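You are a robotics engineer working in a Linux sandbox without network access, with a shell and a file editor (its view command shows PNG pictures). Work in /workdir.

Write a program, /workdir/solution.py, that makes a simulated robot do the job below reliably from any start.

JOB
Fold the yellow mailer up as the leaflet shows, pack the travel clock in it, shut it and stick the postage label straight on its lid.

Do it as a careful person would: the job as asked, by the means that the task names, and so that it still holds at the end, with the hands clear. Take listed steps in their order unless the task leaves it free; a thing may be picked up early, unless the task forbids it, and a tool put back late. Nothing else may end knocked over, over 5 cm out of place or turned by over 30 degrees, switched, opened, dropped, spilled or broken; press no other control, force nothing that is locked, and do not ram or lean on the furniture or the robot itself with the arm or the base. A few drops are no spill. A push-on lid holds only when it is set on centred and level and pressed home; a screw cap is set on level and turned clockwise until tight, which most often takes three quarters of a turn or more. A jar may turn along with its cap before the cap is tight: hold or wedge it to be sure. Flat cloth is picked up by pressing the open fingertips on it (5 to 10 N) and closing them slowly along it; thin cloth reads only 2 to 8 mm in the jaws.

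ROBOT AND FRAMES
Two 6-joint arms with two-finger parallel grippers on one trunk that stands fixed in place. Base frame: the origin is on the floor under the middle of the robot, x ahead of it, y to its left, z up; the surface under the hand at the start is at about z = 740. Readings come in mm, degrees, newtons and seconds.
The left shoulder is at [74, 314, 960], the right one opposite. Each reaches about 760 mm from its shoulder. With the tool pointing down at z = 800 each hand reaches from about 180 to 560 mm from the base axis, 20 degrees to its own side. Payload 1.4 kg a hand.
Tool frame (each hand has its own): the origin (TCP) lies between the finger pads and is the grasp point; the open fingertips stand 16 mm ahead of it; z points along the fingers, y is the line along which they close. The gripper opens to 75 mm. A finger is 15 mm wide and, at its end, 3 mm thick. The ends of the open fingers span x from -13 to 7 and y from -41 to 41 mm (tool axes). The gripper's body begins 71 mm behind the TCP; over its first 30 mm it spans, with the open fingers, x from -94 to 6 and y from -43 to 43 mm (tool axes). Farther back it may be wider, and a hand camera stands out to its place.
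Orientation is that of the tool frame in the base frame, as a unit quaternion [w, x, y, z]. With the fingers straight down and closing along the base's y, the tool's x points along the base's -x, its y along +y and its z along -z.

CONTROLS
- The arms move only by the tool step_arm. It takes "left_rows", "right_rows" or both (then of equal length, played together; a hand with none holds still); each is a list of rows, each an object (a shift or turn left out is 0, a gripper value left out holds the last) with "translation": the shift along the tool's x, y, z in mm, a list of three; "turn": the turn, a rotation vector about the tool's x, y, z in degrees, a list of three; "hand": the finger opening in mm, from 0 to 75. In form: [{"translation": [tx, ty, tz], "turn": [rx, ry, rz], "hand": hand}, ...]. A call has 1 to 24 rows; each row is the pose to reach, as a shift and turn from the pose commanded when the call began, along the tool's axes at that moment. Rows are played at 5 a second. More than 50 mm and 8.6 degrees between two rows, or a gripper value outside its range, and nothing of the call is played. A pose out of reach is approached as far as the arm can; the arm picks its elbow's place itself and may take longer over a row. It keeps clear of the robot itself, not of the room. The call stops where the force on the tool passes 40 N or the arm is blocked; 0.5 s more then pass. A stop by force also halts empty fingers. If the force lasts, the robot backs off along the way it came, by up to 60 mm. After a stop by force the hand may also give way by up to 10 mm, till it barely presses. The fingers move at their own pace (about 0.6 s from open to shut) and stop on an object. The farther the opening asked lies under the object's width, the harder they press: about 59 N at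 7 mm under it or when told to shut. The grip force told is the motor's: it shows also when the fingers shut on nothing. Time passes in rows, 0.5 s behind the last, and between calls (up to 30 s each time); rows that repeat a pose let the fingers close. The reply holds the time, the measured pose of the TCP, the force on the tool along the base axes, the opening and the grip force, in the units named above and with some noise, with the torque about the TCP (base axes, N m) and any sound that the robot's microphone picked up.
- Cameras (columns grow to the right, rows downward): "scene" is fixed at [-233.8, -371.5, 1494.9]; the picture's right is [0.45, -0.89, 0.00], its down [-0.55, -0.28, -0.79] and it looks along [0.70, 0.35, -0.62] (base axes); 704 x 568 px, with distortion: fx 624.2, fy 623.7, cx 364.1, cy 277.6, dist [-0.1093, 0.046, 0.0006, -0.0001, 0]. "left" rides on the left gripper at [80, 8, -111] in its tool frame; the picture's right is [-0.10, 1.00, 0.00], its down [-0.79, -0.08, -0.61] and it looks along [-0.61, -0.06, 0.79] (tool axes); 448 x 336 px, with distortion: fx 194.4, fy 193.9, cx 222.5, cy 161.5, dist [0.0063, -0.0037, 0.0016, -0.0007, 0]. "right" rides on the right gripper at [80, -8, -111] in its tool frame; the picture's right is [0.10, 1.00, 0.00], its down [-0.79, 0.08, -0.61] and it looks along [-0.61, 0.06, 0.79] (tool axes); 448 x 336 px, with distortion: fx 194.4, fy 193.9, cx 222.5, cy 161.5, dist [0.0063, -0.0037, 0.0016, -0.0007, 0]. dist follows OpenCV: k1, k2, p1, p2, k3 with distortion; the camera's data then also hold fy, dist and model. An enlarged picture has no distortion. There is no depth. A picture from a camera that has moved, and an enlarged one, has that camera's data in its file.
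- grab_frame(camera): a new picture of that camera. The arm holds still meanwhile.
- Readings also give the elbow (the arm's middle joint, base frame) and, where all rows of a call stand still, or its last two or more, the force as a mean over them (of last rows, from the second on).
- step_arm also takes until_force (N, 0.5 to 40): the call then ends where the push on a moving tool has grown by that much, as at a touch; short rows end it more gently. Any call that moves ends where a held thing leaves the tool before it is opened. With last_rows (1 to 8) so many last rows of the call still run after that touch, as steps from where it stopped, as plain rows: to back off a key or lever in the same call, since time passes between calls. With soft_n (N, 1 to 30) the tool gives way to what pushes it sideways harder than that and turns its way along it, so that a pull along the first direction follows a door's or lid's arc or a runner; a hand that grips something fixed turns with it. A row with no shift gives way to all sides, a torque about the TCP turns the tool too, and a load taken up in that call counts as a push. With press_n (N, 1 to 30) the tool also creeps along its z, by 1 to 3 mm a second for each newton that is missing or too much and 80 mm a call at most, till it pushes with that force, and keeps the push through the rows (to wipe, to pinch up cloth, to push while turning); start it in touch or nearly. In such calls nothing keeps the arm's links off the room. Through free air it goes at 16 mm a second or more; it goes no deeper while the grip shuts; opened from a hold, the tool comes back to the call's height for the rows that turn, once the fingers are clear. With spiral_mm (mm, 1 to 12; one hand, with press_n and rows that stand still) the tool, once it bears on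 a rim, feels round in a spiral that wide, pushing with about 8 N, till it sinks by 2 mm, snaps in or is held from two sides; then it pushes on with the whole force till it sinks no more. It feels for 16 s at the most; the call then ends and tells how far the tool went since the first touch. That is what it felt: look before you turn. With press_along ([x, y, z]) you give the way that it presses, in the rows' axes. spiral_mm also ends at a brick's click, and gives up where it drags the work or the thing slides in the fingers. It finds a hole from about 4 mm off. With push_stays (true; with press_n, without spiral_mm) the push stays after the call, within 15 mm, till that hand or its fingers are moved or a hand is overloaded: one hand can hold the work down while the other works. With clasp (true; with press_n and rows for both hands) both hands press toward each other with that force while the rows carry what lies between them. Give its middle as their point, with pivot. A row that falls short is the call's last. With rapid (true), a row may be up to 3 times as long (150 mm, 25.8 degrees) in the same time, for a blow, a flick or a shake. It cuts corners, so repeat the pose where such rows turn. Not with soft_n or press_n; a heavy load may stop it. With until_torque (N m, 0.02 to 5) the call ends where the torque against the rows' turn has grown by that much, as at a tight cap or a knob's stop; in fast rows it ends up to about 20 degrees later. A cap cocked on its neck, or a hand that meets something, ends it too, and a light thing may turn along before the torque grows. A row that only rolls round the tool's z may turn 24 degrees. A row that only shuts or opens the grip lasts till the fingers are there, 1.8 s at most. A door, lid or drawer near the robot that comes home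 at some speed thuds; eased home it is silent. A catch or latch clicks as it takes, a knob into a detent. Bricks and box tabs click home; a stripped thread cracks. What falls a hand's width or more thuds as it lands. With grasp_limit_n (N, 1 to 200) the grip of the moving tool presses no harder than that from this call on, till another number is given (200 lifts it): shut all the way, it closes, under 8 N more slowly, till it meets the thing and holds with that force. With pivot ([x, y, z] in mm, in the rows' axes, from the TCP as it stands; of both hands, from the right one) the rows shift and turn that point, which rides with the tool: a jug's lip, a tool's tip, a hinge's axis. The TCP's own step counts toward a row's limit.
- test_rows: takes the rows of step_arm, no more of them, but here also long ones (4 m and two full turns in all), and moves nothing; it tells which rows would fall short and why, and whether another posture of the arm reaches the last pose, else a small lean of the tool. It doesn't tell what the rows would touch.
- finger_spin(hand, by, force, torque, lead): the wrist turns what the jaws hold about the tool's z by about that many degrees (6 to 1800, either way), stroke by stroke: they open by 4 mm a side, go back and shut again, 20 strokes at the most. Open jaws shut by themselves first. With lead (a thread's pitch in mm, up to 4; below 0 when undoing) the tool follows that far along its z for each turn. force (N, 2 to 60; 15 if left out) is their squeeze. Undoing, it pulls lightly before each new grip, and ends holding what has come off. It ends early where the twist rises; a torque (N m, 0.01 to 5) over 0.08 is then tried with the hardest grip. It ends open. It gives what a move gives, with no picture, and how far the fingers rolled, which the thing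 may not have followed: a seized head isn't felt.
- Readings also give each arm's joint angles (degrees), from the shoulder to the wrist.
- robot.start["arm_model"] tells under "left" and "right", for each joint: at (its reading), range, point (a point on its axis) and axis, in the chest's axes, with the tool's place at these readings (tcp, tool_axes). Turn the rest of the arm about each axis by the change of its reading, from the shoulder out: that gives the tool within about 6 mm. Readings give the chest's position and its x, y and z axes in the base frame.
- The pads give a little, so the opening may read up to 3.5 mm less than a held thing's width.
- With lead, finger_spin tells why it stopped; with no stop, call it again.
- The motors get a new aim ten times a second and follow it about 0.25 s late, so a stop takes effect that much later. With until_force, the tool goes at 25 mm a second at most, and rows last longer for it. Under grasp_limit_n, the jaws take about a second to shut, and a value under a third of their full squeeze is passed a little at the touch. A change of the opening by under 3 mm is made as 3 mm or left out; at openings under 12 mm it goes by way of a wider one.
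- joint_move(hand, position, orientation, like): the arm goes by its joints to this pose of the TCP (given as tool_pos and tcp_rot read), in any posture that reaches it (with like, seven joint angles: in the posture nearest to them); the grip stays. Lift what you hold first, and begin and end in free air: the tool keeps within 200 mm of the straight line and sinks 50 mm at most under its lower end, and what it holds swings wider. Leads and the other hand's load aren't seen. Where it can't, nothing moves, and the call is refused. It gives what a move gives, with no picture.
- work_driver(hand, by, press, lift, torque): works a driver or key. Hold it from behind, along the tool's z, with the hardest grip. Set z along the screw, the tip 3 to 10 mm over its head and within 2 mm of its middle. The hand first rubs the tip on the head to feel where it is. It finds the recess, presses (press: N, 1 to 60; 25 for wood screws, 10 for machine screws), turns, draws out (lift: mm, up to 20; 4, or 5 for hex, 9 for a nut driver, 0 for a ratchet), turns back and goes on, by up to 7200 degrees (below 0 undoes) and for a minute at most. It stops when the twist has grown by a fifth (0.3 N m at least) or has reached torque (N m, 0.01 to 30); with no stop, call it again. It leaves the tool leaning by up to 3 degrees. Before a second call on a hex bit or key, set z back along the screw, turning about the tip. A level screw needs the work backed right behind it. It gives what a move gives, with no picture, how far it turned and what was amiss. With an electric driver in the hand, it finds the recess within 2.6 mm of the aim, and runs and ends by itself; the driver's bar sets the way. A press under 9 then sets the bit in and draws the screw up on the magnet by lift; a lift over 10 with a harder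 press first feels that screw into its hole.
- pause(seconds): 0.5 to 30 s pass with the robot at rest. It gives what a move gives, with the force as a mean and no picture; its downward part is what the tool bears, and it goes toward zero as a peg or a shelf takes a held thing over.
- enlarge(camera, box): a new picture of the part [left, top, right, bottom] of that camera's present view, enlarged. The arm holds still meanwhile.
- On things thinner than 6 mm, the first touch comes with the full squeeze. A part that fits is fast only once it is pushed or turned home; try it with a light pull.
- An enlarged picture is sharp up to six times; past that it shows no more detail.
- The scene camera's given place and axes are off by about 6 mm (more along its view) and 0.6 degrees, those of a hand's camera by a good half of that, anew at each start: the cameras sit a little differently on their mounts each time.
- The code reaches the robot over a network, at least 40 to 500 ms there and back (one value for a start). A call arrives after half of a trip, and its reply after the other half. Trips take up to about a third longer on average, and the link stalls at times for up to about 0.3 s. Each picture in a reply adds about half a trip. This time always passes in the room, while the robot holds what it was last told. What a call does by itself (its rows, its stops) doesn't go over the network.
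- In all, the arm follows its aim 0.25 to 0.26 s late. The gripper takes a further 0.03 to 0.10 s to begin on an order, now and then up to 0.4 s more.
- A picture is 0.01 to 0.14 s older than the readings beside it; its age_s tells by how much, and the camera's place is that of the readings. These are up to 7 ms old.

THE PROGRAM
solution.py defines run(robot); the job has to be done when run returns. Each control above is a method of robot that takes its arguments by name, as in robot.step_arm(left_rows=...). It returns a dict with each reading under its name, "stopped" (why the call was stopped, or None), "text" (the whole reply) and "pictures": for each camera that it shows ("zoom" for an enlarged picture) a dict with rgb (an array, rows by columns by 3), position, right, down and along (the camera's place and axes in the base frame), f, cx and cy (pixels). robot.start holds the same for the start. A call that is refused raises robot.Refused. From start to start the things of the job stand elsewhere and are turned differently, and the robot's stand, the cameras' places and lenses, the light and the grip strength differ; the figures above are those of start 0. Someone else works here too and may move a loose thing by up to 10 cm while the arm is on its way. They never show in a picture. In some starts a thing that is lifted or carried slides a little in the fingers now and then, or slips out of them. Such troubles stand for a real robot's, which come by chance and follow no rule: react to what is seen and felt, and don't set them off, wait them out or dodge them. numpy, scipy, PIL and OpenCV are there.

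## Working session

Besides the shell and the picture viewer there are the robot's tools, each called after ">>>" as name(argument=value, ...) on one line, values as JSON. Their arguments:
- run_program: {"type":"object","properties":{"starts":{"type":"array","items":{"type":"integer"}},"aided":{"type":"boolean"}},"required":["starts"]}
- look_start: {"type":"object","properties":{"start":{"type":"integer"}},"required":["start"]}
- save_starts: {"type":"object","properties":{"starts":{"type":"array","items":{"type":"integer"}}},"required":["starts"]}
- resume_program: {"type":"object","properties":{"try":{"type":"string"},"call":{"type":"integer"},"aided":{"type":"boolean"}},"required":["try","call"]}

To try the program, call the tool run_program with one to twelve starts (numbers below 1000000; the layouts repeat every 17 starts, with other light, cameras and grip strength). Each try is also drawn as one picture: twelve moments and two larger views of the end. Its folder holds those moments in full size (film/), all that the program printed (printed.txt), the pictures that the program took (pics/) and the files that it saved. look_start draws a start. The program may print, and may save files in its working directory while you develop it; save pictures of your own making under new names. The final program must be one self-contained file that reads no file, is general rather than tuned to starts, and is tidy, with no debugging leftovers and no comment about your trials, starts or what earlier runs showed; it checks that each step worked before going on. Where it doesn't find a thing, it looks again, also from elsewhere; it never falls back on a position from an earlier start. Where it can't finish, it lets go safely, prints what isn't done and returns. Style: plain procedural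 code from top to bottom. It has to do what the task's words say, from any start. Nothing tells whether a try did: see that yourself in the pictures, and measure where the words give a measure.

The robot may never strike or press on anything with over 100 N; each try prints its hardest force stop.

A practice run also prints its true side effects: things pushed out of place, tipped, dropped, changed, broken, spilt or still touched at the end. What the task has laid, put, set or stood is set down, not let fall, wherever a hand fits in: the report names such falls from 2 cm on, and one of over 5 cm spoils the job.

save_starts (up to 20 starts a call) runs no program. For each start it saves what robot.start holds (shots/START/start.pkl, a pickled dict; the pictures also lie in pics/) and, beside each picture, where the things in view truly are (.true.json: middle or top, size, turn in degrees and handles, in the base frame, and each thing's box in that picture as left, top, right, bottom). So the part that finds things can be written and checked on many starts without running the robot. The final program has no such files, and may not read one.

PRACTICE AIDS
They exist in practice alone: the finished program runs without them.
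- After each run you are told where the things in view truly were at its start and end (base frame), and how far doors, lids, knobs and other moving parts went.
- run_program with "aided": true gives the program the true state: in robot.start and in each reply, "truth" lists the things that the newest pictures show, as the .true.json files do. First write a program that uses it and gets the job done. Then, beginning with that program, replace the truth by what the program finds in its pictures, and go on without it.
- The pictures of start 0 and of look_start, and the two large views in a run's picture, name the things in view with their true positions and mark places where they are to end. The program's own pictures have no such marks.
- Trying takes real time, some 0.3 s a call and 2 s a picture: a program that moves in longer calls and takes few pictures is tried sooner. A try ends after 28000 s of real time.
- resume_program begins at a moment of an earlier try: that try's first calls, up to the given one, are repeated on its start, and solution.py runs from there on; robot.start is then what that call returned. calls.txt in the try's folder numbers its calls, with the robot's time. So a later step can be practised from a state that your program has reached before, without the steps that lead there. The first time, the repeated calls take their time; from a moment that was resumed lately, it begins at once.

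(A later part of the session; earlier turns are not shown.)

```bash
cd /workdir && ls && wc -l src/*.py dev/*.py && cat mk nt show dry
```

```text
dev
dry
mk
nt
pics
runs
shots
show
solution.py
src
src_bak1
start0
   105 src/a_geom.py
   247 src/b_arm.py
    57 src/c_vis.py
   134 src/d_blank.py
   120 src/e_cal.py
   194 src/f_fit.py
   328 src/g_fold.py
   106 src/h_shut.py
   222 src/i_things.py
   127 src/j_main.py
    98 dev/base.py
   256 dev/devtools.py
    33 dev/e1.py
     1 dev/f.py
    22 dev/kin.py
    29 dev/lay.py
    16 dev/m.py
    30 dev/m2.py
    27 dev/m3.py
    18 dev/m4.py
    36 dev/off.py
    19 dev/rect.py
     5 dev/t.py
    15 dev/util.py
    42 dev/vis0.py
    26 dev/x.py
  2313 total
#!/bin/bash
cd /workdir; cat src/[a-y]_*.py dev/devtools.py dev/${1:-x}.py > solution.py; python3 -c "import solution"; date
#!/bin/bash
cd /workdir; d=$(ls -d runs/* | tail -1); [ -n "$1" ] && d=$(ls -d runs/$(printf %03d $1)_start${2:-*} | head -1); echo $d; date; cat $d/notes.txt | cut -c1-200; tail -5 $d/printed.txt
#!/usr/bin/env python3
import sys; sys.path.insert(0,'/workdir/dev')
from off import *
a=sys.argv[1:]+[None]*5
V=views(a[0],'*'+(a[1] or '').replace('all',''))
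if a[2]: 
    lo,hi=map(int,a[2].split('-')); V=[v for v in V if lo<=v['n']<=hi]
cols=int(a[3] or 3); w=int(a[4] or 448)
ims=[]
for v in V:
    im=cv2.resize(v['rgb'],(w,w*3//4),interpolation=cv2.INTER_AREA if v['rgb'].shape[1]>w else cv2.INTER_CUBIC)
    if v['name']!='scene': im=im[::-1,::-1].copy()
    cv2.putText(im,'%d %s'%(v['n'],v['name']),(3,14),0,.5,(255,0,0),1); ims.append(im)
save(montage(ims,cols,w,w*3//4))
#!/usr/bin/env python3
"""./dry [x]: play dev/x.py's motions without a robot and print reach and clearance warnings."""
import sys,os,glob,traceback
os.chdir('/tmp')
for f in sorted(glob.glob('/workdir/src/[a-y]_*.py'))+['/workdir/dev/devtools.py','/workdir/dev/%s.py'%(sys.argv[1:] or ['x'])[0]]: exec(compile(open(f).read(),f,'exec'))
note=print; DRY=1
def play(paths,**o):
    n=max(map(len,paths.values())); DEV['rows']=DEV.get('rows',0)+n+4
    for i in range(n):
        g={s:p[min(i,len(p)-1)] for s,p in paths.items()}
        for s in g:
            command(s,g[s][0],g[s][2])
            if g[s][1] is not None: S['hand'][s]=g[s][1]
        planned(g)
        DEV.setdefault('rec',[]).append(([n for f in traceback.extract_stack() if f.name not in ('play','move','go','<module>','g','grip') for n in (f.name,f.lineno)],{s:(inv(S['M'])@g[s][0],S['hand'][s],S['M'][:3,:3].T@g[s][2]) for s in g}))
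    for s in paths: S['aim'][s],_,S['push'][s]=paths[s][-1]
    w=warnings()
    if DEV.get('quiet'): w=' '.join(x for x in w.split() if ':' not in x or float(x.split('=')[1])<DEV['quiet'])
    if w: print(' '.join('%s:%d'%(f.name,f.lineno) for f in traceback.extract_stack() if f.name not in ('play','move','go','<module>','g','grip','run','achieve')),w)
    return True
felt=lambda s:np.zeros(3)
tool=lambda s:S['aim'][s]
opening=lambda s:S['hand'][s]
for n in ('look','prepare','zoom','shot','checkpoint','wait','learn_lag','scan_crease','survey'): globals()[n]=lambda *a,**k:None
refine=survey=clock_packed=holds_clock=lambda *a,**k:1
spot_clock=lambda v:DEV.get('clock',flat(450,380,12))
spot_label=lambda v:DEV.get('label',flat(484,-257,-108,815))
fit_label=lambda v,L,*a:L
_seat=seat_tab
def seat_tab(s): _seat(s); S['clicks']+=1
import types
run(types.SimpleNamespace(start={},Refused=ValueError))
print('seconds',DEV.get('rows',0)/5)
```

```bash
cd /workdir && cat src/a_geom.py src/b_arm.py
```

```text
import re

import cv2
import numpy as np
from scipy.ndimage import map_coordinates
from scipy.optimize import least_squares
from scipy.spatial.transform import Rotation

SIDES = ('left', 'right')
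SIGN = {'left': -1, 'right': 1}
OTHER = {'left': 'right', 'right': 'left'}
X, Y, Z = np.eye(3)
TABLE = 740.0
TIP = np.array([0.0, 0.0, 16.0])
S = {}


class Failed(Exception):
    """A step of the job could not be done."""


# ---------------------------------------------------------------- geometry

def unit(v):
    v = np.asarray(v, float)
    return v / np.linalg.norm(v)


def cosd(a):
    return np.cos(np.radians(a))


def sind(a):
    return np.sin(np.radians(a))


def rot(axis, degrees):
    return cv2.Rodrigues(unit(axis) * np.radians(degrees))[0]


def rotvec(R):
    """Rotation vector in degrees."""
    return np.degrees(Rotation.from_matrix(R).as_rotvec())


def pose(p=(0, 0, 0), R=None):
    T = np.eye(4)
    T[:3, 3] = p
    if R is not None:
        T[:3, :3] = R
    return T


def inv(T):
    return pose(-T[:3, :3].T @ T[:3, 3], T[:3, :3].T)


def apply(T, points):
    return np.asarray(points, float) @ T[:3, :3].T + T[:3, 3]


def twist(d):
    """Pose from a shift (mm) and a rotation vector (degrees)."""
    return pose(d[:3], cv2.Rodrigues(np.radians(np.asarray(d[3:6], float)))[0])


def untwist(T):
    return np.r_[T[:3, 3], rotvec(T[:3, :3])]


def about(point, axis, degrees):
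    R = rot(axis, degrees)
    return pose(np.asarray(point, float) - R @ np.asarray(point, float), R)


def flat(x, y, yaw, z=TABLE):
    return pose([x, y, z], rot(Z, yaw))


def yaw_of(T):
    return np.degrees(np.arctan2(T[1, 0], T[0, 0]))


def wrap(angle, period=360):
    return (angle + period / 2) % period - period / 2


def axes(z, x=None, y=None):
    """Tool orientation from its z axis and the rough direction of its x or y axis."""
    z = unit(z)
    x = np.cross(y, z) if x is None else np.asarray(x, float)
    x = unit(x - z * np.dot(x, z))
    return np.stack([x, np.cross(z, x), z], 1)


def tip_at(p, R, point=TIP):
    """Tool pose that puts a point of the tool at p."""
    return pose(np.asarray(p, float) - R @ np.asarray(point, float), R)


def between(A, B, t):
    R = A[:3, :3] @ cv2.Rodrigues(np.radians(t * rotvec(A[:3, :3].T @ B[:3, :3])))[0]
    return tip_at((1 - t) * apply(A, TIP) + t * apply(B, TIP), R)


# ---------------------------------------------------------------- arms

JOINTS = [0, 1, 3, 4, 5, 6]
STIFFNESS = np.array([80, 80, 80, 10, 10, 10.])
# An arm's calibration: joint offsets, base pose, camera mount, sag per N m, link stretch.
CAL_SPREAD = np.r_[1, 1.5, 1.5, 2, 2, 3, 8, 5, 4, .4, .5, .4, 3, 3, 3, .3, .4, .3, .1, .15, .8, .4, .7, .7]


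def chain(side, q, stretch=(0, 0)):
    """Tool pose, joint points and joint axes of the nominal arm."""
    m = S['model'][side]
    T, points, directions = pose(S['chest']), [], []
    for k in range(6):
        if k in (2, 3):
            T = T @ pose(stretch[k - 2] * unit(m['point'][k] - m['point'][k - 1]))
        points.append(apply(T, m['point'][k]))
        directions.append(T[:3, :3] @ m['axis'][k])
        T = T @ about(m['point'][k], m['axis'][k], q[k] - m['at'][k])
    return T @ m['tool'], np.array(points), np.array(directions)


def weight_torque(side, q):
    """Rough torque of the arm's own weight on each joint."""
    T, p, a = chain(side, q)
    centres = np.array([p[0], (p[1] + p[2]) / 2, (p[2] + p[3]) / 2, p[4], p[5], apply(T, [-44, 0, -85])])
    weights = np.array([0, 1.47, .98, .47, .4, .7]) * 9.81e-3
    levers = [weights[k:] @ (centres[k:] - p[k]) for k in range(6)]
    return np.array([r[0] * a[k, 1] - r[1] * a[k, 0] for k, r in enumerate(levers)])


def true_chain(side, q, cal, torque):
    T, p, a = chain(side, q + cal[:6] + np.r_[0, cal[18:22], 0] * torque, cal[22:24])
    shoulder = pose(p[0])
    B = shoulder @ twist(cal[6:12]) @ inv(shoulder)
    return B @ T, apply(B, p), a @ B[:3, :3].T


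def solve(side, goal, q):
    """Joint readings at which the tool truly stands at the goal, and how far it falls short."""
    m = S['model'][side]
    q = np.array(q, float)
    for _ in range(25):
        T, p, a = true_chain(side, q, S['cal'][side], weight_torque(side, q))
        tip = apply(T, TIP)
        miss = np.r_[apply(goal, TIP) - tip, rotvec(goal[:3, :3] @ T[:3, :3].T)]
        jac = np.c_[np.radians(np.cross(a, tip - p)), a].T
        for _ in range(2):
            step = np.linalg.solve(jac.T @ jac + 1e-3 * np.eye(6), jac.T @ miss)
            jac = jac * ~(((q <= m['low']) & (step < 0)) | ((q >= m['high']) & (step > 0)))
        step *= min(1, 15 / max(np.abs(step).max(), 1e-9))
        q, before = np.clip(q + step, m['low'], m['high']), q
        if np.abs(q - before).max() < .05:
            break
    return q, np.linalg.norm(miss)


def joints(side):
    return np.array(S['reply'][side + '_joint angles'], float)[JOINTS]


def read_pose(side):
    w, x, y, z = S['reply'][side + '_tcp_rot']
    return pose(S['reply'][side + '_tool_pos'], Rotation.from_quat([x, y, z, w]).as_matrix())


def tool(side):
    """Where the tool truly is, by the readings and the calibration."""
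    q = joints(side)
    return true_chain(side, q, S['cal'][side], weight_torque(side, q))[0] @ inv(chain(side, q)[0]) @ read_pose(side)


def opening(side):
    return S['reply'][side + '_opening']


def resync(side):
    S['cmd'][side] = read_pose(side)
    S['q'][side] = joints(side)
    S['aim'][side] = tool(side)
    S['push'][side] = np.zeros(3)


def begin(robot):
    start = robot.start
    S.update(robot=robot, reply=start, chest=np.round(start['chest position']), clicks=0, angles=dict.fromkeys(NAMES[1:], 0))
    for key in ('model', 'cal', 'mount', 'cmd', 'q', 'aim', 'hand', 'way', 'lag', 'lags', 'push'):
        S[key] = {}
    for side in SIDES:
        m = start['arm_model'][side]
        limits = np.array(m['range'], float)[JOINTS]
        S['model'][side] = {
            'at': np.array(m['at'], float)[JOINTS], 'point': np.array(m['point'], float)[JOINTS],
            'axis': np.array([unit(m['axis'][j]) for j in JOINTS]), 'low': limits[:, 0] + [3, 3, 15, 3, 3, 3],
            'high': limits[:, 1] - 3,
            'tool': pose(m['tcp'], Rotation.from_matrix(np.array(m['tool_axes']).T).as_matrix())}
        S['cal'][side] = np.zeros(len(CAL_SPREAD))
        S['mount'][side] = inv(read_pose(side)) @ camera_pose(start['pictures'][side])
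        S['hand'][side] = opening(side)
        S['way'][side] = np.zeros(6)
        S['lag'][side] = np.zeros((3, 6))
        S['lags'][side] = []
        resync(side)


def command(side, goal, push):
    """The pose to command so that the soft arm comes to rest at the goal, its fingertips pushing with that force."""
    q = solve(side, goal, S['q'][side])[0]
    S['way'][side] = np.clip(S['way'][side] + (q - S['q'][side]) / .15, -1, 1)
    S['q'][side] = q
    friction, sag, bias = S['lag'][side]
    T, p, a = chain(side, q)
    strain = np.degrees(np.cross(a, apply(T, TIP) - p) @ push / 1000 / STIFFNESS)
    return chain(side, q + friction * S['way'][side] + sag * weight_torque(side, q) + bias + strain)[0]


def learn_lag(side):
    """With the arm at rest in free air, update its joints' friction and sag."""
    q = joints(side)
    T, p, a = chain(side, q)
    now, cmd = read_pose(side), S['cmd'][side]
    jac = np.c_[np.radians(np.cross(a, now[:3, 3] - p)), a].T
    behind = np.linalg.solve(jac, np.r_[cmd[:3, 3] - now[:3, 3], rotvec(cmd[:3, :3] @ now[:3, :3].T)])
    S['lags'][side].append((behind, S['way'][side].copy(), weight_torque(side, q)))
    behind, way, torque = map(np.array, zip(*S['lags'][side]))
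    for k in range(6):
        A = np.r_[np.c_[way[:, k], torque[:, k], np.ones(len(way))], np.diag([.7, .5, 1.])]
        S['lag'][side][:, k] = np.linalg.lstsq(A, np.r_[np.clip(behind[:, k], -2.5, 2.5), .15, 0, 0], rcond=None)[0]


def play(paths, carrying=False, **options):
    """Play paths (side: list of (true pose, opening, push)) together. False if the robot stopped early."""
    count = max(map(len, paths.values()))
    steps, last = [], dict(S['cmd'])
    for i in range(count):
        goals = {side: path[min(i, len(path) - 1)] for side, path in paths.items()}
        cmds = {side: command(side, goals[side][0], goals[side][2]) for side in paths}
        planned(goals)
        moves = [untwist(inv(last[side]) @ cmds[side]) for side in paths]
        parts = 1 + int(max(max(np.linalg.norm(d[:3]) / 47, np.linalg.norm(d[3:]) / 8.3) for d in moves))
        for k in range(1, parts + 1):
            steps.append({side: (between(last[side], cmds[side], k / parts), goals[side][1]) for side in paths})
        last.update(cmds)
    for side in paths:
        S['aim'][side], _, S['push'][side] = paths[side][-1]
    while steps:
        batch = steps[:24 if len(steps) <= 24 else 20]
        rows = {side + '_rows': [] for side in paths}
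        for side in paths:
            for step in batch:
                d, hand = untwist(inv(S['cmd'][side]) @ step[side][0]), step[side][1]
                row = {'translation': d[:3].tolist(), 'turn': d[3:].tolist()}
                if hand is not None:
                    row['hand'] = S['hand'][side] = float(np.clip(hand, 0, 75))
                rows[side + '_rows'].append(row)
        S['reply'] = S['robot'].step_arm(**rows, **options)
        S['clicks'] += 'click' in S['reply']['text']
        for side in paths:
            S['cmd'][side] = batch[-1][side][0]
        heard()
        parted = re.search(r'row (\d+) \((\w+) hand\): the held thing left', S['reply']['stopped'] or '')
        if parted and not carrying:
            S['cmd'].update({side: read_pose(side) for side in paths})
            batch = batch[:min(int(parted[1]), len(steps) - 1)]
        elif S['reply']['stopped'] or 'out of reach' in S['reply']['text']:
            note('STOPPED', S['reply']['stopped'], S['reply']['text'].partition('as the arm can: ')[2].split('\n')[0])
            for side in paths:
                resync(side)
            return False
        steps = steps[len(batch):]
    return True


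def move(left=None, right=None, hands=(None, None), pushes=(None, None), mm=35, rows=1, hold=0, **options):
    """Move either or both tools through a pose or a list of poses, at most mm a row and at least rows a leg.

    A pose in a list may be a tuple (pose, push) or (pose, push, opening). Pushes are in the mailer's axes."""
    ways = {}
    for side, way, hand, push in zip(SIDES, (left, right), hands, pushes):
        if way is not None:
            ways[side] = [(S['aim'][side], S['push'][side], None)]
            for stop in way if isinstance(way, list) else [way]:
                T, force, gap = (stop + (hand,))[:3] if isinstance(stop, tuple) else (stop, push, hand)
                ways[side].append((T, np.zeros(3) if force is None else S['M'][:3, :3] @ force, gap))
    paths = {side: [] for side in ways}
    for i in range(1, max(map(len, ways.values()))):
        legs = {side: (way[min(i - 1, len(way) - 1)], way[min(i, len(way) - 1)]) for side, way in ways.items()}
        count = max(rows, 1 + int(max(max(np.linalg.norm(apply(b[0], TIP) - apply(a[0], TIP)) / (mm + .01),
                                          np.linalg.norm(untwist(inv(a[0]) @ b[0])[3:]) / 7.6) for a, b in legs.values())))
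        for side, (a, b) in legs.items():
            paths[side] += [(between(a[0], b[0], t), b[2], a[1] + t * (b[1] - a[1])) for t in np.arange(1, count + 1) / count]
    return play({side: path + path[-1:] * hold for side, path in paths.items()}, **options)


def go(side, way, hand=None, push=None, **options):
    return move(**{side: way}, hands=(hand, hand), pushes=(push, push), **options)


def grip(side, hand, rows=2, **options):
    return play({side: [(S['aim'][side], hand, S['push'][side])] * rows}, **options)


def settle(side, goal, tolerance=.7, tries=3):
    """Correct the tool in free air until the readings put it at the goal."""
    for _ in range(tries):
        miss = apply(goal, TIP) - apply(tool(side), TIP)
        if np.linalg.norm(miss) < tolerance:
            return
        way = S['way'][side].copy()
        go(side, pose(.7 * miss) @ S['aim'][side])


def wait(seconds):
    S['reply'] = S['robot'].pause(seconds=seconds)
    heard()


def hand_axes(side, heading, lean=0, tilt=0, roll=0):
    """Fingers down, leaning toward a heading (degrees inward from straight ahead), the camera behind them.

    A tilt turns the pad of the outer finger upward."""
    R = rot(Z, SIGN[side] * heading) @ rot(X, SIGN[side] * tilt) @ rot(Y, -lean) @ axes(-Z, x=-X)
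    return R @ rot(Z, -SIGN[side] * roll)


def hand_parts(gap):
    """The hand's shape in the tool frame, as the corners of convex parts."""
    def block(xs, ys, zs):
        return [(x, y, z) for x in xs for y in ys for z in zs]
    sections = [(16.5, -3, 2), (-20, -37, 9), (-38, -53, 17), (-52, -90, 27), (-66, -90, 27)]
    parts = [block((-92, 8), (-45, 45), (-66, -86)), block((-70, -18), (-26, 26), (-86, -200)),
             block((-18, 105), (-20, 20), (-104, -138))]
    for s in (-1, 1):
        parts += [[p for z, x, y in sections[k:k + 2] for p in block((x, 7.5), (s * gap / 2, s * (gap / 2 + y)), (z,))] for k in range(4)]
    return np.array(parts, float)


def wrist_points(side, T, gap=0):
    """Where the wrist would be with the tool at T; None if that is out of reach or the hand would meet the trunk."""
    q, short = solve(side, T, [SIGN[side] * 35, 50, 70, 60, 90, 0])
    corners = apply(T, hand_parts(gap).reshape(-1, 3))
    if short > 1 or ((corners[:, 0] < 170) & (corners[:, 2] < 855)).any():
        return None
    return np.r_[chain(side, q)[1][3:], apply(T, [[-44, 0, -70], [50, 0, -120]])]


def apart(a, b):
    return np.linalg.norm(a[:, None] - b, axis=2).min()
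```

```bash
cd /workdir && cat src/g_fold.py
```

```text
# ---------------------------------------------------------------- folding

# A crease springs back the less, the longer it is held.
SET_TIME = 15


def own(side, p):
    """A point or direction in the mailer's frame, given with x toward the hand's own side."""
    return np.array([SIGN[side] * p[0], p[1], p[2]], float)


def pad(side, gap=0, x=6.5, z=17.4):
    """A point on the outer finger's pad (the inner finger's with a negative gap); by default its foremost corner."""
    return np.array([x, -SIGN[side] * gap / 2, z])


def at(side, p, heading=90, lean=0, tilt=0, point=None):
    """Tool pose that puts a point of the tool at a place on the mailer (x toward the hand's own side)."""
    return S['M'] @ tip_at(own(side, p), rot(Z, 90) @ hand_axes(side, heading, lean, tilt), pad(side) if point is None else point)


def raised(T, height):
    return pose([0, 0, height]) @ T


def rise(side, height, hand=None):
    go(side, raised(S['aim'][side], height), hand)


def parked(side):
    return at(side, (165, -20, 135), 60, 25)


def shifted(T, x=0, y=0, z=0):
    """A pose shifted along the mailer's axes."""
    return pose(S['M'][:3, :3] @ [x, y, z]) @ T


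def hold_down(side, x, y, gap=50, lean=40, force=16, heading=90, before=0, z=CARD):
    """Press the mailer on the table with both fingertips, coming down that much before the place."""
    T = at(side, (x, y, z), heading, lean)
    go(side, [shifted(T, 0, -before, 70), shifted(T, 0, -before, 12), raised(T, 8)], gap)
    go(side, [raised(T, -1), (T, -force * Z)], rows=3)


def let_up(side, height=70, before=0):
    T = S['aim'][side]
    go(side, [(T, S['push'][side][2] / 2 * Z), T, raised(T, 3), raised(T, 8), shifted(T, 0, -before, 12), shifted(T, 0, -before, height)])


def catch_edge(side, x, y, heading, finger, gap, force):
    """Get a fingertip under a flat panel: press the pad on its edge and rock the finger on the table."""
    inward = finger * np.array([-cosd(heading), -sind(heading), 0])
    push = own(side, force * inward)

    def stance(past, z, lean=0, tilt=10, turn=10):
        return at(side, np.array([x, y, z]) + past * inward, heading + finger * turn, lean, finger * tilt, pad(side, finger * gap))
    go(side, [stance(-9, 50), stance(-7, 8)], gap)
    go(side, [stance(-7, -1), stance(2, -1), (stance(-1, 0), push - 2.5 * Z)], mm=4, rows=2)
    go(side, [(stance(-1, 0, 22, 10, 9), push - Z), (stance(1, 0, 38, 26, 0), push)])
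    return inward


def turn_up(side, x, y, heading, finger, length, force, top, seconds=0, start=0):
    """Get a finger behind a panel's free edge, turn the panel up about its crease and let it spring back."""
    gap = 40
    inward = finger * np.array([-cosd(heading), -sind(heading), 0])

    def stance(a, load=1, back=0):
        out, along = sind(a) * Z - cosd(a) * inward, cosd(a) * Z + sind(a) * inward
        p = np.array([x, y, CARD / 2]) + (length - back) * inward + (length - np.interp(a, [45, 85], [5, 10])) * out - 2 * along
        push = force * np.interp(a, [0, 130], [.75, 1.3]) * along - np.interp(a, [20, 45, 85], [3.5, 2.2, 0]) * out
        tilt = finger * np.interp(a, [50, 95, 130], [26, 0, -10])
        return at(side, p, heading, 38, tilt, pad(side, finger * gap)), own(side, load * push)
    if start < 10:
        catch_edge(side, x, y, heading, finger, gap, force + 3.6)
    else:
        first = max(start - 14, 5)
        outside = stance(first, 0, 9)[0]
        go(side, [raised(outside, 50), outside], gap)
        go(side, [stance(first, 0), stance(first + 3)], mm=6, rows=2)
    go(side, [stance(a) for a in np.linspace(max(25, start), top, int(top / 12))], mm=6)
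    if seconds:
        wait(seconds)
    go(side, [stance(.85 * top, .6), stance(.7 * top, .3), stance(.55 * top, 0), stance(.35 * top, 0), stance(.35 * top, 0, 22)], rows=2)


def reach_axes(side, places):
    """An orientation, as upright as may be, in which the shut fingertips reach all these places."""
    for lean in (10, 0, 22, 34):
        for heading in (30, 60, 5):
            R = hand_axes(side, heading, lean)
            if all(wrist_points(side, tip_at(p + z * Z, R)) is not None for p in places for z in (0, 70)):
                return R
    raise Failed('a place is out of reach of the %s hand' % side)


def slide_blank(goal):
    """Drag the flat blank to a place with two fingertips. It follows them by about 70 %, so go in strokes."""
    pairs = np.array([[(-110, 0, CARD), (110, 0, CARD)], [(0, 150, CARD), (0, -40, CARD)]])
    for _ in range(10):
        pair = max([*pairs, *pairs[:, ::-1]], key=lambda pair: (S['M'][:3, :3] @ (pair[0] - pair[1]))[1])
        here = apply(S['M'], pair)
        miss = np.linalg.norm(apply(goal, pair) - here, axis=1).max()
        if miss < 9:
            return
        ways = apply(between(S['M'], goal, min(1, 80 / miss)), pair) - here
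        downs, strokes = [], []
        for side, p, d in zip(SIDES, here, ways):
            R = reach_axes(side, [p - .2 * d, p + 1.2 * d + 10 * unit(d)])
            A, B = tip_at(p - .2 * d, R, pad(side)), tip_at(p + 1.2 * d, R, pad(side))
            push = S['M'][:3, :3].T @ (2.2 * d / max(np.linalg.norm(d), 8) - 6 * Z)
            downs.append([raised(A, 60), raised(A, 8)])
            strokes.append([(A, -6 * Z), (A, push), (B, push), (B, -4 * Z), raised(B, 12)])
        move(*downs, hands=(0, 0))
        move(*strokes, mm=15, rows=2)
        find_blank()
    raise Failed('the flat mailer could not be slid to the working place')


def slide_box(goal):
    """Take the mailer by its raised front wall and slide it to a place."""
    T = at('right', (45, -51.5 - 35 * cosd(S['angles']['front']), 35), 90, 28, S['angles']['front'] - 90)
    move(parked('left'), raised(T, 50), hands=(None, 30))
    go('right', [T, (T, None, 0)], rows=3)
    go('right', goal @ inv(S['M']) @ T, mm=8, rows=3)
    back_out('right')
    S['M'] = goal


def raise_wing():
    move(at('left', (140, 110, 80), 10, 5, 10), at('right', (60, 135, 90), 90, 35))
    hold_down('right', 35, 148, 70, 35, 20)
    turn_up('left', 116.8, 154, 0, 1, 40.2, 2.4, 88)
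    rise('left', 50)
    let_up('right', 70)
    S['angles']['left wing'] = 45


def break_creases():
    """Lift the blank by its left wing against the held front wall, then against the held floor."""
    def handle(a, crease=51.5, x=92, load=0):
        T = S['M'] @ about([0, crease, CARD / 2], X, a) @ inv(S['M']) @ on_panel('left wing', -x, 158)
        return T @ tip_at([0, 0, 0], rot(Z, 4) @ axes(X, x=-Y)), load * np.array([0, -sind(a), cosd(a)])
    move(raised(handle(0, x=150)[0], 40), at('right', (60, -70, 90), 90, 38))
    hold_down('right', 30, -70, 14, 38, 20)
    go('left', [handle(0, x=135), handle(0)], 22, mm=20)
    grip('left', 0)
    go('left', [handle(a, -51.5, load=1) for a in (15, 30, 47, 47, 47)] + [handle(a, -51.5) for a in (32, 20)], mm=25)
    let_up('right', 50)
    go('left', handle(0), mm=25)
    hold_down('right', 0, 5, 50, 38, 16)
    go('left', [handle(a, load=1.8) for a in (15, 32, 50, 68)], mm=15, hold=10)
    go('left', [handle(50), handle(33)], mm=15)
    grip('left', 22)
    go('left', handle(33, x=150))
    let_up('right', 90)
    rise('left', 50)
    S['angles'].update(front=20, back=34)


def twist_wing(side, angle, rest):
    """Take a wing of the upright lid by its faces and turn it to an angle, then back to where it will rest."""
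    def handle(a, r=27):
        T = on_panel(name, SIGN[side] * (76.6 + r), 163, angles={name: a})
        return T @ pose(R=axes(own(side, (-1, -1, 0)), x=own(side, (1, -1, 0))))
    name = side + ' wing'
    now = S['angles'].get(name, 0)
    go(side, [raised(handle(now, 75), 15), handle(now)], 36)
    grip(side, 0)
    go(side, [handle(a) for a in np.linspace(now, angle, 9)[1:]], hold=8)
    go(side, [handle(a) for a in np.linspace(angle, rest, 4)[1:]])
    grip(side, 30)
    go(side, raised(handle(rest, 75), 15))
    S['angles'][name] = rest


def set_back_wall():
    def behind(a, x=86):
        r, drop = (133, 20) if a < 90 else (113, 0)
        T = at('right', (x, 56 + r * cosd(a), r * sind(a) - drop), np.interp(a, [45, 90], [90, 100]), 38)
        return T, np.interp(a - rest, [0, 15, 100], [0, 1.6, 2.1]) * np.array([0, -sind(max(a, 90)), cosd(max(a, 90))])
    rest = S['angles']['back']
    first = pose(S['M'][:3, 1] * 16) @ behind(rest)[0]
    move(at('left', (180, 0, 90), 90, 35), [at('right', (120, 40, 120), 90, 38), pose(S['M'][:3, :3] @ [25, 0, 55]) @ first])
    hold_down('left', 172, 0, 70, 35, 25)
    go('right', first, 0)
    go('right', [behind(a) for a in np.linspace(rest, 90, 5)], mm=15)
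    go('right', [behind(a) for a in np.linspace(102, 148, 5)], mm=15)
    wait(SET_TIME)
    go('right', [(behind(a)[0], None) for a in (130, 110, 90, 68)] + [behind(68, 140)[0]], mm=20)
    let_up('left')
    S['angles']['back'] = 82


def watch(side, target=(70, 0, 25), heading=45, lean=28, distance=120):
    """Tool pose from which the hand's camera sees a place past the fingertips."""
    return at(side, target, heading, lean, point=[0, 0, 16 + distance])


def set_front_wall():
    move(at('left', (100, -35, 90), 70, 34), at('right', (90, -70, 90), 90, 38))
    hold_down('left', 42, 11, 14, 36, 25, 70, 35)
    turn_up('right', 45, -99.6, 90, -1, 48.1, 4, 146, SET_TIME, S['angles']['front'])
    rise('right', 60)
    go('right', parked('right'))
    let_up('left', 70, 30)
    S['angles']['front'] = 82


def hold_floor(side):
    """Press on the floor between the front and back walls, and make room for it with the other hand."""
    go(OTHER[side], at(OTHER[side], (160, -25, 110), 45, 20))
    hold_down(side, 45, -12, 24, 31, 20, 81, 9)


def fold_ear(side, wall):
    """Sweep an ear far past its right angle with a fingertip, low down so that its wall stays put."""
    def stance(a, load=1, r=39):
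        T = inv(S['M']) @ on_panel(name, SIGN[side] * (84.9 + r), np.interp(a, [0, 70], [63, 70]) * way, -2, {name: a})
        if wall == 'back':
            posture = 0, np.interp(a, [0, 50], [0, 38]), 26
        else:
            posture = 88, np.interp(a, [0, 80], [20, 44]), np.interp(a, [60, 120], [-27, -12])
        return at(side, own(side, T[:3, 3]), *posture, pad(side, -gap, 3)), load * np.interp(a, [0, 15, 130], [0, 1, 1.5]) * T[:3, 2]
    name, way, gap = '%s %s ear' % (side, wall), 1 if wall == 'back' else -1, 0 if wall == 'back' else 32
    first = stance(-8, 0, 58)[0]
    go(side, [raised(first, 60), first, stance(-10, 0)], gap)
    go(side, [stance(a) for a in (0, 20, 40, 60, 80, 100, 116, 130)], rows=2)
    wait(SET_TIME)
    go(side, [stance(115, .5), stance(90, 0), stance(65, 0), stance(45, 0), raised(stance(45)[0], 60)])
    S['angles'][name] = 83


def fold_ears(side):
    hold_floor(OTHER[side])
    if S['angles'][side + ' wing'] > 22:
        twist_wing(side, -25, 5)
    for wall in ('front', 'back'):
        if S['angles']['%s %s ear' % (side, wall)] < 72:
            go(side, at(side, (150, -25, 105), 50, 20))
            fold_ear(side, wall)
    go(side, watch(side, (95, 0, 25), 60))
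    let_up(OTHER[side])


def raise_side_wall(side):
    hold_floor(OTHER[side])
    turn_up(side, 193, 0, 0, 1, 104.5, 1.1, 95)
    rise(side, 60)
    let_up(OTHER[side])
    S['angles'].update({side + ' outer': 43, side + ' top': 3, side + ' inner': 3})


def rolling(side, outer, roll, tilt, force, gap, r=41, inward=0):
    """The hand with its inner fingertip on the inner wall, at these angles of the outer wall and of the roll."""
    top = min(.7 * roll, 75)
    T = inv(S['M']) @ on_panel(side + ' inner', SIGN[side] * (143.1 + r), 0, -2,
                               {side + ' outer': outer, side + ' top': top, side + ' inner': roll - top})
    return at(side, own(side, T[:3, 3]), 0, 34, tilt, pad(side, -gap)), force * T[:3, 2] - own(side, inward * X), gap


def roll_side_wall(side):
    """Stand the side wall up with the inner finger and roll it over the ears."""
    rest = S['angles'][side + ' outer']
    first = rolling(side, rest - 18, 0, 22, 0, 14, 56)
    go(side, [raised(first[0], 50), first], 14)
    go(side, [rolling(side, *p) for p in ((rest - 5, 0, 22, .5, 14, 41, 1), (70, 8, 20, 1.1, 14), (86, 16, 15, 1.2, 14))], mm=10)
    go(side, [rolling(side, 86, 16 + gap / 8, 15, 1.2, gap) for gap in range(20, 57, 6)])
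    go(side, [rolling(side, 86, a, 15, f, 56) for a, f in ((50, 1.5), (75, 1.8), (95, 2), (110, 2.2), (125, 2.2))]
       + [rolling(side, 88, 135, 10, 1, 45)], mm=6)


def pinch_side_wall(side):
    way = [rolling(side, 89, a, tilt, 1, gap) for a, tilt, gap in ((150, 6, 34), (162, 3, 26))]
    go(side, way + [(at(side, (84, 0, 11), 0, 33, 1), -2 * Z, gap) for gap in (18, 0)], rows=3)
    grip(side, 0, grasp_limit_n=30)


def stand_wall(side, wall):
    """Take the front or back wall by its ear and turn it upright."""
    def handle(a, bend=70):
        R = axes(-way * own(side, (sind(lean), cosd(lean), 0)), x=way * own(side, X))
        return on_panel(ear, SIGN[side] * (124 + 3 * way), 69 * way, angles={wall: a, ear: bend}) @ tip_at([0, 0, 0], R, pad(side))
    way, now, ear = 1 if wall == 'back' else -1, S['angles'][wall], '%s %s ear' % (side, wall)
    lean = 31 + 12 * way
    go(side, [handle(90) @ pose(-50 * Z), handle(now)], 30)
    grip(side, 0)
    go(side, [(handle(a), -f * Z) for a, f in ((now, 3), ((now + 90) / 2, 8), (91, 10), (90, 1))] + [handle(90, 86)], rows=2)
    grip(side, 22)
    go(side, [handle(90, 80) @ pose(-20 * Z), handle(90, 68) @ pose(-50 * Z)])
    S['angles'][wall] = max(now, 82)


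def seating(side, a, gap=None):
    return at(side, (80, -3, 11 - a / 8), 0, 31, -a, pad(side, -(gap or 9 + .6 * a)))


def seat_tab(side):
    """Rock the pinch inward: the inner fingertip rubs the inner wall down until its tab sits in the slot."""
    go(side, (S['aim'][side], -6 * Z), rows=3, grasp_limit_n=20)
    for a in (8, 15, 20):
        go(side, (seating(side, a), own(side, (2, 0, -9))), rows=4)


def lock_side_wall(side):
    """Roll a side wall over the ears and seat its tab; the other hand stands the front and back walls up if they are still loose."""
    other, clicks = OTHER[side], S['clicks']
    loose = [wall for wall in ('front', 'back') if S['angles'][other + ' outer'] < 20]
    hold_floor(other)
    roll_side_wall(side)
    let_up(other, 52)
    for wall in loose:
        stand_wall(other, wall)
    go(other, parked(other))
    pinch_side_wall(side)
    for _ in range(3):
        for wall in loose:
            stand_wall(other, wall)
        go(other, parked(other))
        seat_tab(side)
        if S['clicks'] > clicks:
            break
        go(side, (seating(side, 0), -6 * Z), rows=4, grasp_limit_n=30)
    go(side, (S['aim'][side], -3 * Z), 27, rows=3)
    go(side, seating(side, 20, 34), 42, rows=2, grasp_limit_n=200)
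    go(side, [at(side, (84, -5, 40), 0, 34, -5), at(side, (86, -5, 75), 0, 34)], 50)
    S['angles'].update({side + name: 90 for name in (' outer', ' top', ' inner', ' front ear', ' back ear')}, front=89, back=89)
```

```bash
cd /workdir && cat src/h_shut.py src/j_main.py
```

```text
# ---------------------------------------------------------------- shutting

def on_lid(T, lid=None):
    """A tool pose that was laid out for an upright lid, carried to the lid as it stands or to another angle of it."""
    upright = on_panel('lid', 0, 0, angles={'back': 90, 'lid': 0})
    return on_panel('lid', 0, 0, angles=None if lid is None else {'lid': lid}) @ inv(upright) @ T


def on_wing(a, r, out=0):
    """A point of the upright lid's wing, bent by a, that far from its crease and from its middle plane."""
    return 76.6 + r * cosd(a) + out * sind(a), 51.5 - r * sind(a) + out * cosd(a), 110


def on_tuck(a, r, out=0):
    return 0, 51.5 - r * sind(a) + out * cosd(a), 149 + r * cosd(a) + out * sind(a)


def fold_wing(side):
    """While the other hand holds the upright lid, turn a wing forward in the grip, then fold it far under between the fingers."""
    def handle(a, r=17):
        return on_lid(at(side, on_wing(a, r), 90 - a, 50, 0, pad(side, 0, -2)))

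    def fork(*stops):
        move(**{side: [(on_lid(at(side, (x, 51.5 - depth, 110), 90, 55, 0, pad(side, -gap, -2))), own(side, -force * X), gap)
                       for x, depth, gap, force in stops],
                other: [(hold, own(side, (force, 0, -3))) for *_, force in stops]}, rows=3)
    name, other = side + ' wing', OTHER[side]
    now, hold = S['angles'][name], on_lid(at(other, (52, 51.5, 165), 90, 58))
    move(**{side: [raised(handle(now, 70), 15), handle(now)], other: [hold @ pose(-50 * Z), hold]}, hands=(36, 36))
    move(**{side: handle(now), other: hold}, hands=(0, 0), rows=2)
    go(side, [handle(a) for a in np.linspace(now, 100, 7)[1:]], hold=10)
    go(side, [handle(78), handle(54)])
    grip(side, 26)
    go(side, handle(54, 58))
    fork((126, 18, 34, 0), (97, 19, 34, .4), (88, 25, 36, 1.6), (77, 28, 36, 3), (64, 27, 34, 3.3), (53, 24, 25, 3))
    wait(SET_TIME)
    fork((58, 53, 60, 0), (125, 53, 60, 0))
    go(other, [(hold, None, 0), (hold, None, 30), hold @ pose(-50 * Z)], rows=3)
    S['angles'][name] = 83


def hold_wing(side):
    """Take a folded wing by its faces, which holds the lid."""
    T = on_lid(at(side, on_wing(86, 22), 4, 50, 0, pad(side, 0, -2)))
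    go(side, [T @ pose(-50 * Z), T], 36)
    grip(side, 0)


def back_out(side, gap=30, way=50):
    T = S['aim'][side]
    go(side, [T, (T, None, gap), T @ pose(-way * Z)], rows=3)


def bend_tuck(side):
    """Take the tuck flap from above and bend it forward."""
    def stance(a):
        return on_lid(at(side, np.add(on_tuck(a, 18), 35 * X), 90, 32, -a))
    go(side, [raised(stance(0), 50), stance(0)], 40)
    grip(side, 0)
    go(side, [stance(a) for a in np.linspace(0, 72, 7)[1:]])
    wait(5)
    go(side, [stance(54), stance(36)])
    back_out(side)
    S['angles']['tuck'] = 35


def forked(side, lid, tuck, r, gap, push):
    """The open fingers over the lid's edge, the near one on the tuck flap."""
    tilt = lid + np.interp(lid, [5, 75], [8, -48])
    return on_lid(at(side, np.add(on_tuck(tuck, r, 2), 22 * X), 90, 34, tilt, pad(side, -gap)), lid), -push * Z, gap


def fork_tuck(side):
    """Slip the open fingers over the lid's edge, which folds the tuck flap under."""
    lid, tuck = S['angles']['lid'], S['angles']['tuck']
    first = forked(side, lid, tuck - 10, 36, 40, 0)
    go(side, [raised(first[0], 25), first], 40)
    for a, r, gap, force, share in ((tuck + 5, 35, 40, 1.5, 1), (65, 33, 40, 3.3, 1), (85, 31, 40, 4.2, 1), (103, 30, 38, 4.5, 1), (124, 29, 27, 4, 0)):
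        push = force * np.array([0, -share * cosd(a + 10), -1])
        move(**{side: (forked(side, lid, a, r, gap, 0)[0], push, gap), OTHER[side]: (S['aim'][OTHER[side]], [0, -push[1], -3])}, rows=3)


def lower_lid(side):
    """Carry the lid down in the fork until its flap is behind the front wall, and press it home."""
    def pressing(lid, tilt, gap, force):
        return on_lid(at(side, (22, 53, 125), 90, 34, lid + tilt, pad(side, gap)), lid), -force * np.array([0, cosd(lid), 1]), gap
    for angles in ((20, 30), (40,), (50,), (60,), (68,), (74,)):
        go(side, [forked(side, a, 122, 29, 27, np.interp(a, [30, 40, 50, 62], [4, 7, 7, 3.5])) for a in angles], mm=7)
    go(side, [pressing(*p) for p in ((79, -44, 27, 3.5), (82, -35, 31, 3.5), (85, -25, 36, 3.5), (88, -12, 40, 4))], rows=4)
    go(side, [pressing(90, 0, 40, force) for force in (5, 12, 5, 0)], rows=3)
    rise(side, 70)


def shut_lid():
    move(parked('left'), parked('right'))
    hold_wing('left')
    go('right', at('right', (80, 20, 230), 90, 40))
    bend_tuck('right')
    go('right', at('right', (35, -5, 215), 90, 36, -10))
    fork_tuck('right')
    back_out('left')
    go('left', parked('left'))
    lower_lid('right')
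    S['angles'].update({name: 90 for name in ('lid', 'tuck', 'left wing', 'right wing')})


# ---------------------------------------------------------------- the job

def inspect(ranges=None):
    """Look at the mailer with both hands, from other places too if it is not made out."""
    low = S['angles']['back'] < 55
    for aside, heading, distance in ((0, 45, 120), (25, 25, 150), (35, 65, 140)):
        move(*[watch(side, (70 + aside, 70 * low, 25), heading, 28, distance) for side in SIDES], hands=(75, 75))
        views = [prepare(look(side)) for side in SIDES]
        if survey(views, ranges or {}) > .7:
            return views
    raise Failed('the mailer is not in the shape expected')


def keep_in_place():
    """Bring the mailer back to the working place if it has wandered off."""
    off = inv(S['place']) @ S['M']
    if S['angles']['front'] > 65 and not (abs(off[0, 3]) < 12 and -7 < off[1, 3] < 18 and abs(yaw_of(off)) < 4):
        slide_box(S['place'])
        inspect()


def achieve(least, ranges, step, *args):
    """Repeat a step until the pictures show these creases folded at least so far."""
    for _ in range(3):
        keep_in_place()
        step(*args)
        inspect({**{name: (-8, 100) for name in least}, **ranges})
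        if all(S['angles'][name] >= angle for name, angle in least.items()):
            return
    raise Failed('these parts would not stay folded: ' + ', '.join(least))


def table_edge(views):
    """How far ahead the table begins, in front of the working place."""
    x, y = np.meshgrid(np.arange(210, max(apply(S['M'], RIM)[:, 0].min() + 20, 240), 2), np.arange(-40, 161, 20))
    edges = []
    for view in views:
        light = np.log(10 + sample(np.float32(view['rgb'].max(2)), project(view, np.dstack([x, y, np.full(x.shape, TABLE)]))))
        places, heights = strongest(light[:, 6:] - light[:, :-6], x[0, 3:-3])
        edges += list(np.where(heights > .15, places, 0))
    return np.median(edges)


def prepare_table():
    """Slide the blank to where both hands reach all round it, clear of the label feeder and of the clock."""
    calibrate()
    feeder = apply(seek('right', spot_label, 'label'), [(e[0], e[1] + 39, 0) for e in edge_points(rectangle([120, 124]), 8)])
    clock = seek('left', spot_clock, 'clock')[:3, 3]
    edge = table_edge(find_blank())
    x = np.clip(edge + 78, 365, 396)
    least = np.max(feeder[:, 1] + np.interp(feeder[:, 0] - x, [5, 40, 170, 200], [282, 238, 226, 130]))
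    most = clock[1] - np.interp(clock[0] - x, [70, 120], [265, 205])
    y = np.clip(max(least, min(50, most)), 0, 200)
    note('place', edge, least, most, x, y)
    if y > most:
        move_clock([x + 120, max(clock[1], y + 225)])
        find_blank()
    S['place'] = flat(x, y, -90)
    slide_blank(S['place'])


def raise_walls():
    achieve({'left wing': 30}, {}, raise_wing)
    achieve({'back': 22, 'front': 11}, {'left wing': (20, 72)}, break_creases)
    achieve({'back': 70}, {'lid': (-8, 24), 'left wing': (20, 72)}, set_back_wall)
    achieve({'front': 70}, {}, set_front_wall)


def close_sides():
    for side in SIDES:
        achieve({side + ' front ear': 66, side + ' back ear': 66}, {side + ' wing': (-20, 60)}, fold_ears, side)
    for side in SIDES[::-1]:
        achieve({side + ' outer': 25}, {}, raise_side_wall, side)
        achieve({side + ' outer': 80}, {}, lock_side_wall, side)


def pack():
    S['place'] = flat(min(S['place'][0, 3], 380), np.clip(S['place'][1, 3], 20, 90), -90)
    for _ in range(4):
        keep_in_place()
        pack_clock()
        if clock_packed(inspect()):
            return
    raise Failed('the clock did not get into the mailer')


def shut():
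    for side in SIDES:
        achieve({side + ' wing': 68}, {}, fold_wing, side)
    achieve({'lid': 84}, {}, shut_lid)


def stick_label():
    for _ in range(3):
        L = take_label()
        if L is not None:
            lay_label(L)
            if all(fit_label(view, label_goal()) is None for view in inspect()):
                raise Failed('the label does not lie flat on the lid')
            return
    raise Failed('the label could not be taken from the feeder')


def let_go():
    """Open both hands and take them up and away."""
    for side in SIDES:
        resync(side)
        grip(side, min(opening(side) + 25, 75), 3, grasp_limit_n=200)
        go(side, raised(S['aim'][side] @ pose(-40 * Z), 30))
    move(*[tip_at([300, 50 - SIGN[side] * 270, 970], hand_axes(side, 20, 15)) for side in SIDES], hands=(75, 75))


def run(robot):
    steps = [(prepare_table, 'laying out the blank'), (raise_walls, 'raising the front and back walls'),
             (close_sides, 'closing the side walls'), (pack, 'packing the clock'), (shut, 'shutting the lid'),
             (stick_label, 'sticking on the label')]
    begin(robot)
    try:
        while steps:
            steps[0][0]()
            steps.pop(0)
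        print('The mailer is folded, packed, shut and labelled.')
    except (Failed, robot.Refused) as trouble:
        print('Stopped: %s. Not done: %s.' % (trouble, ', '.join(name for _, name in steps)))
    let_go()
```

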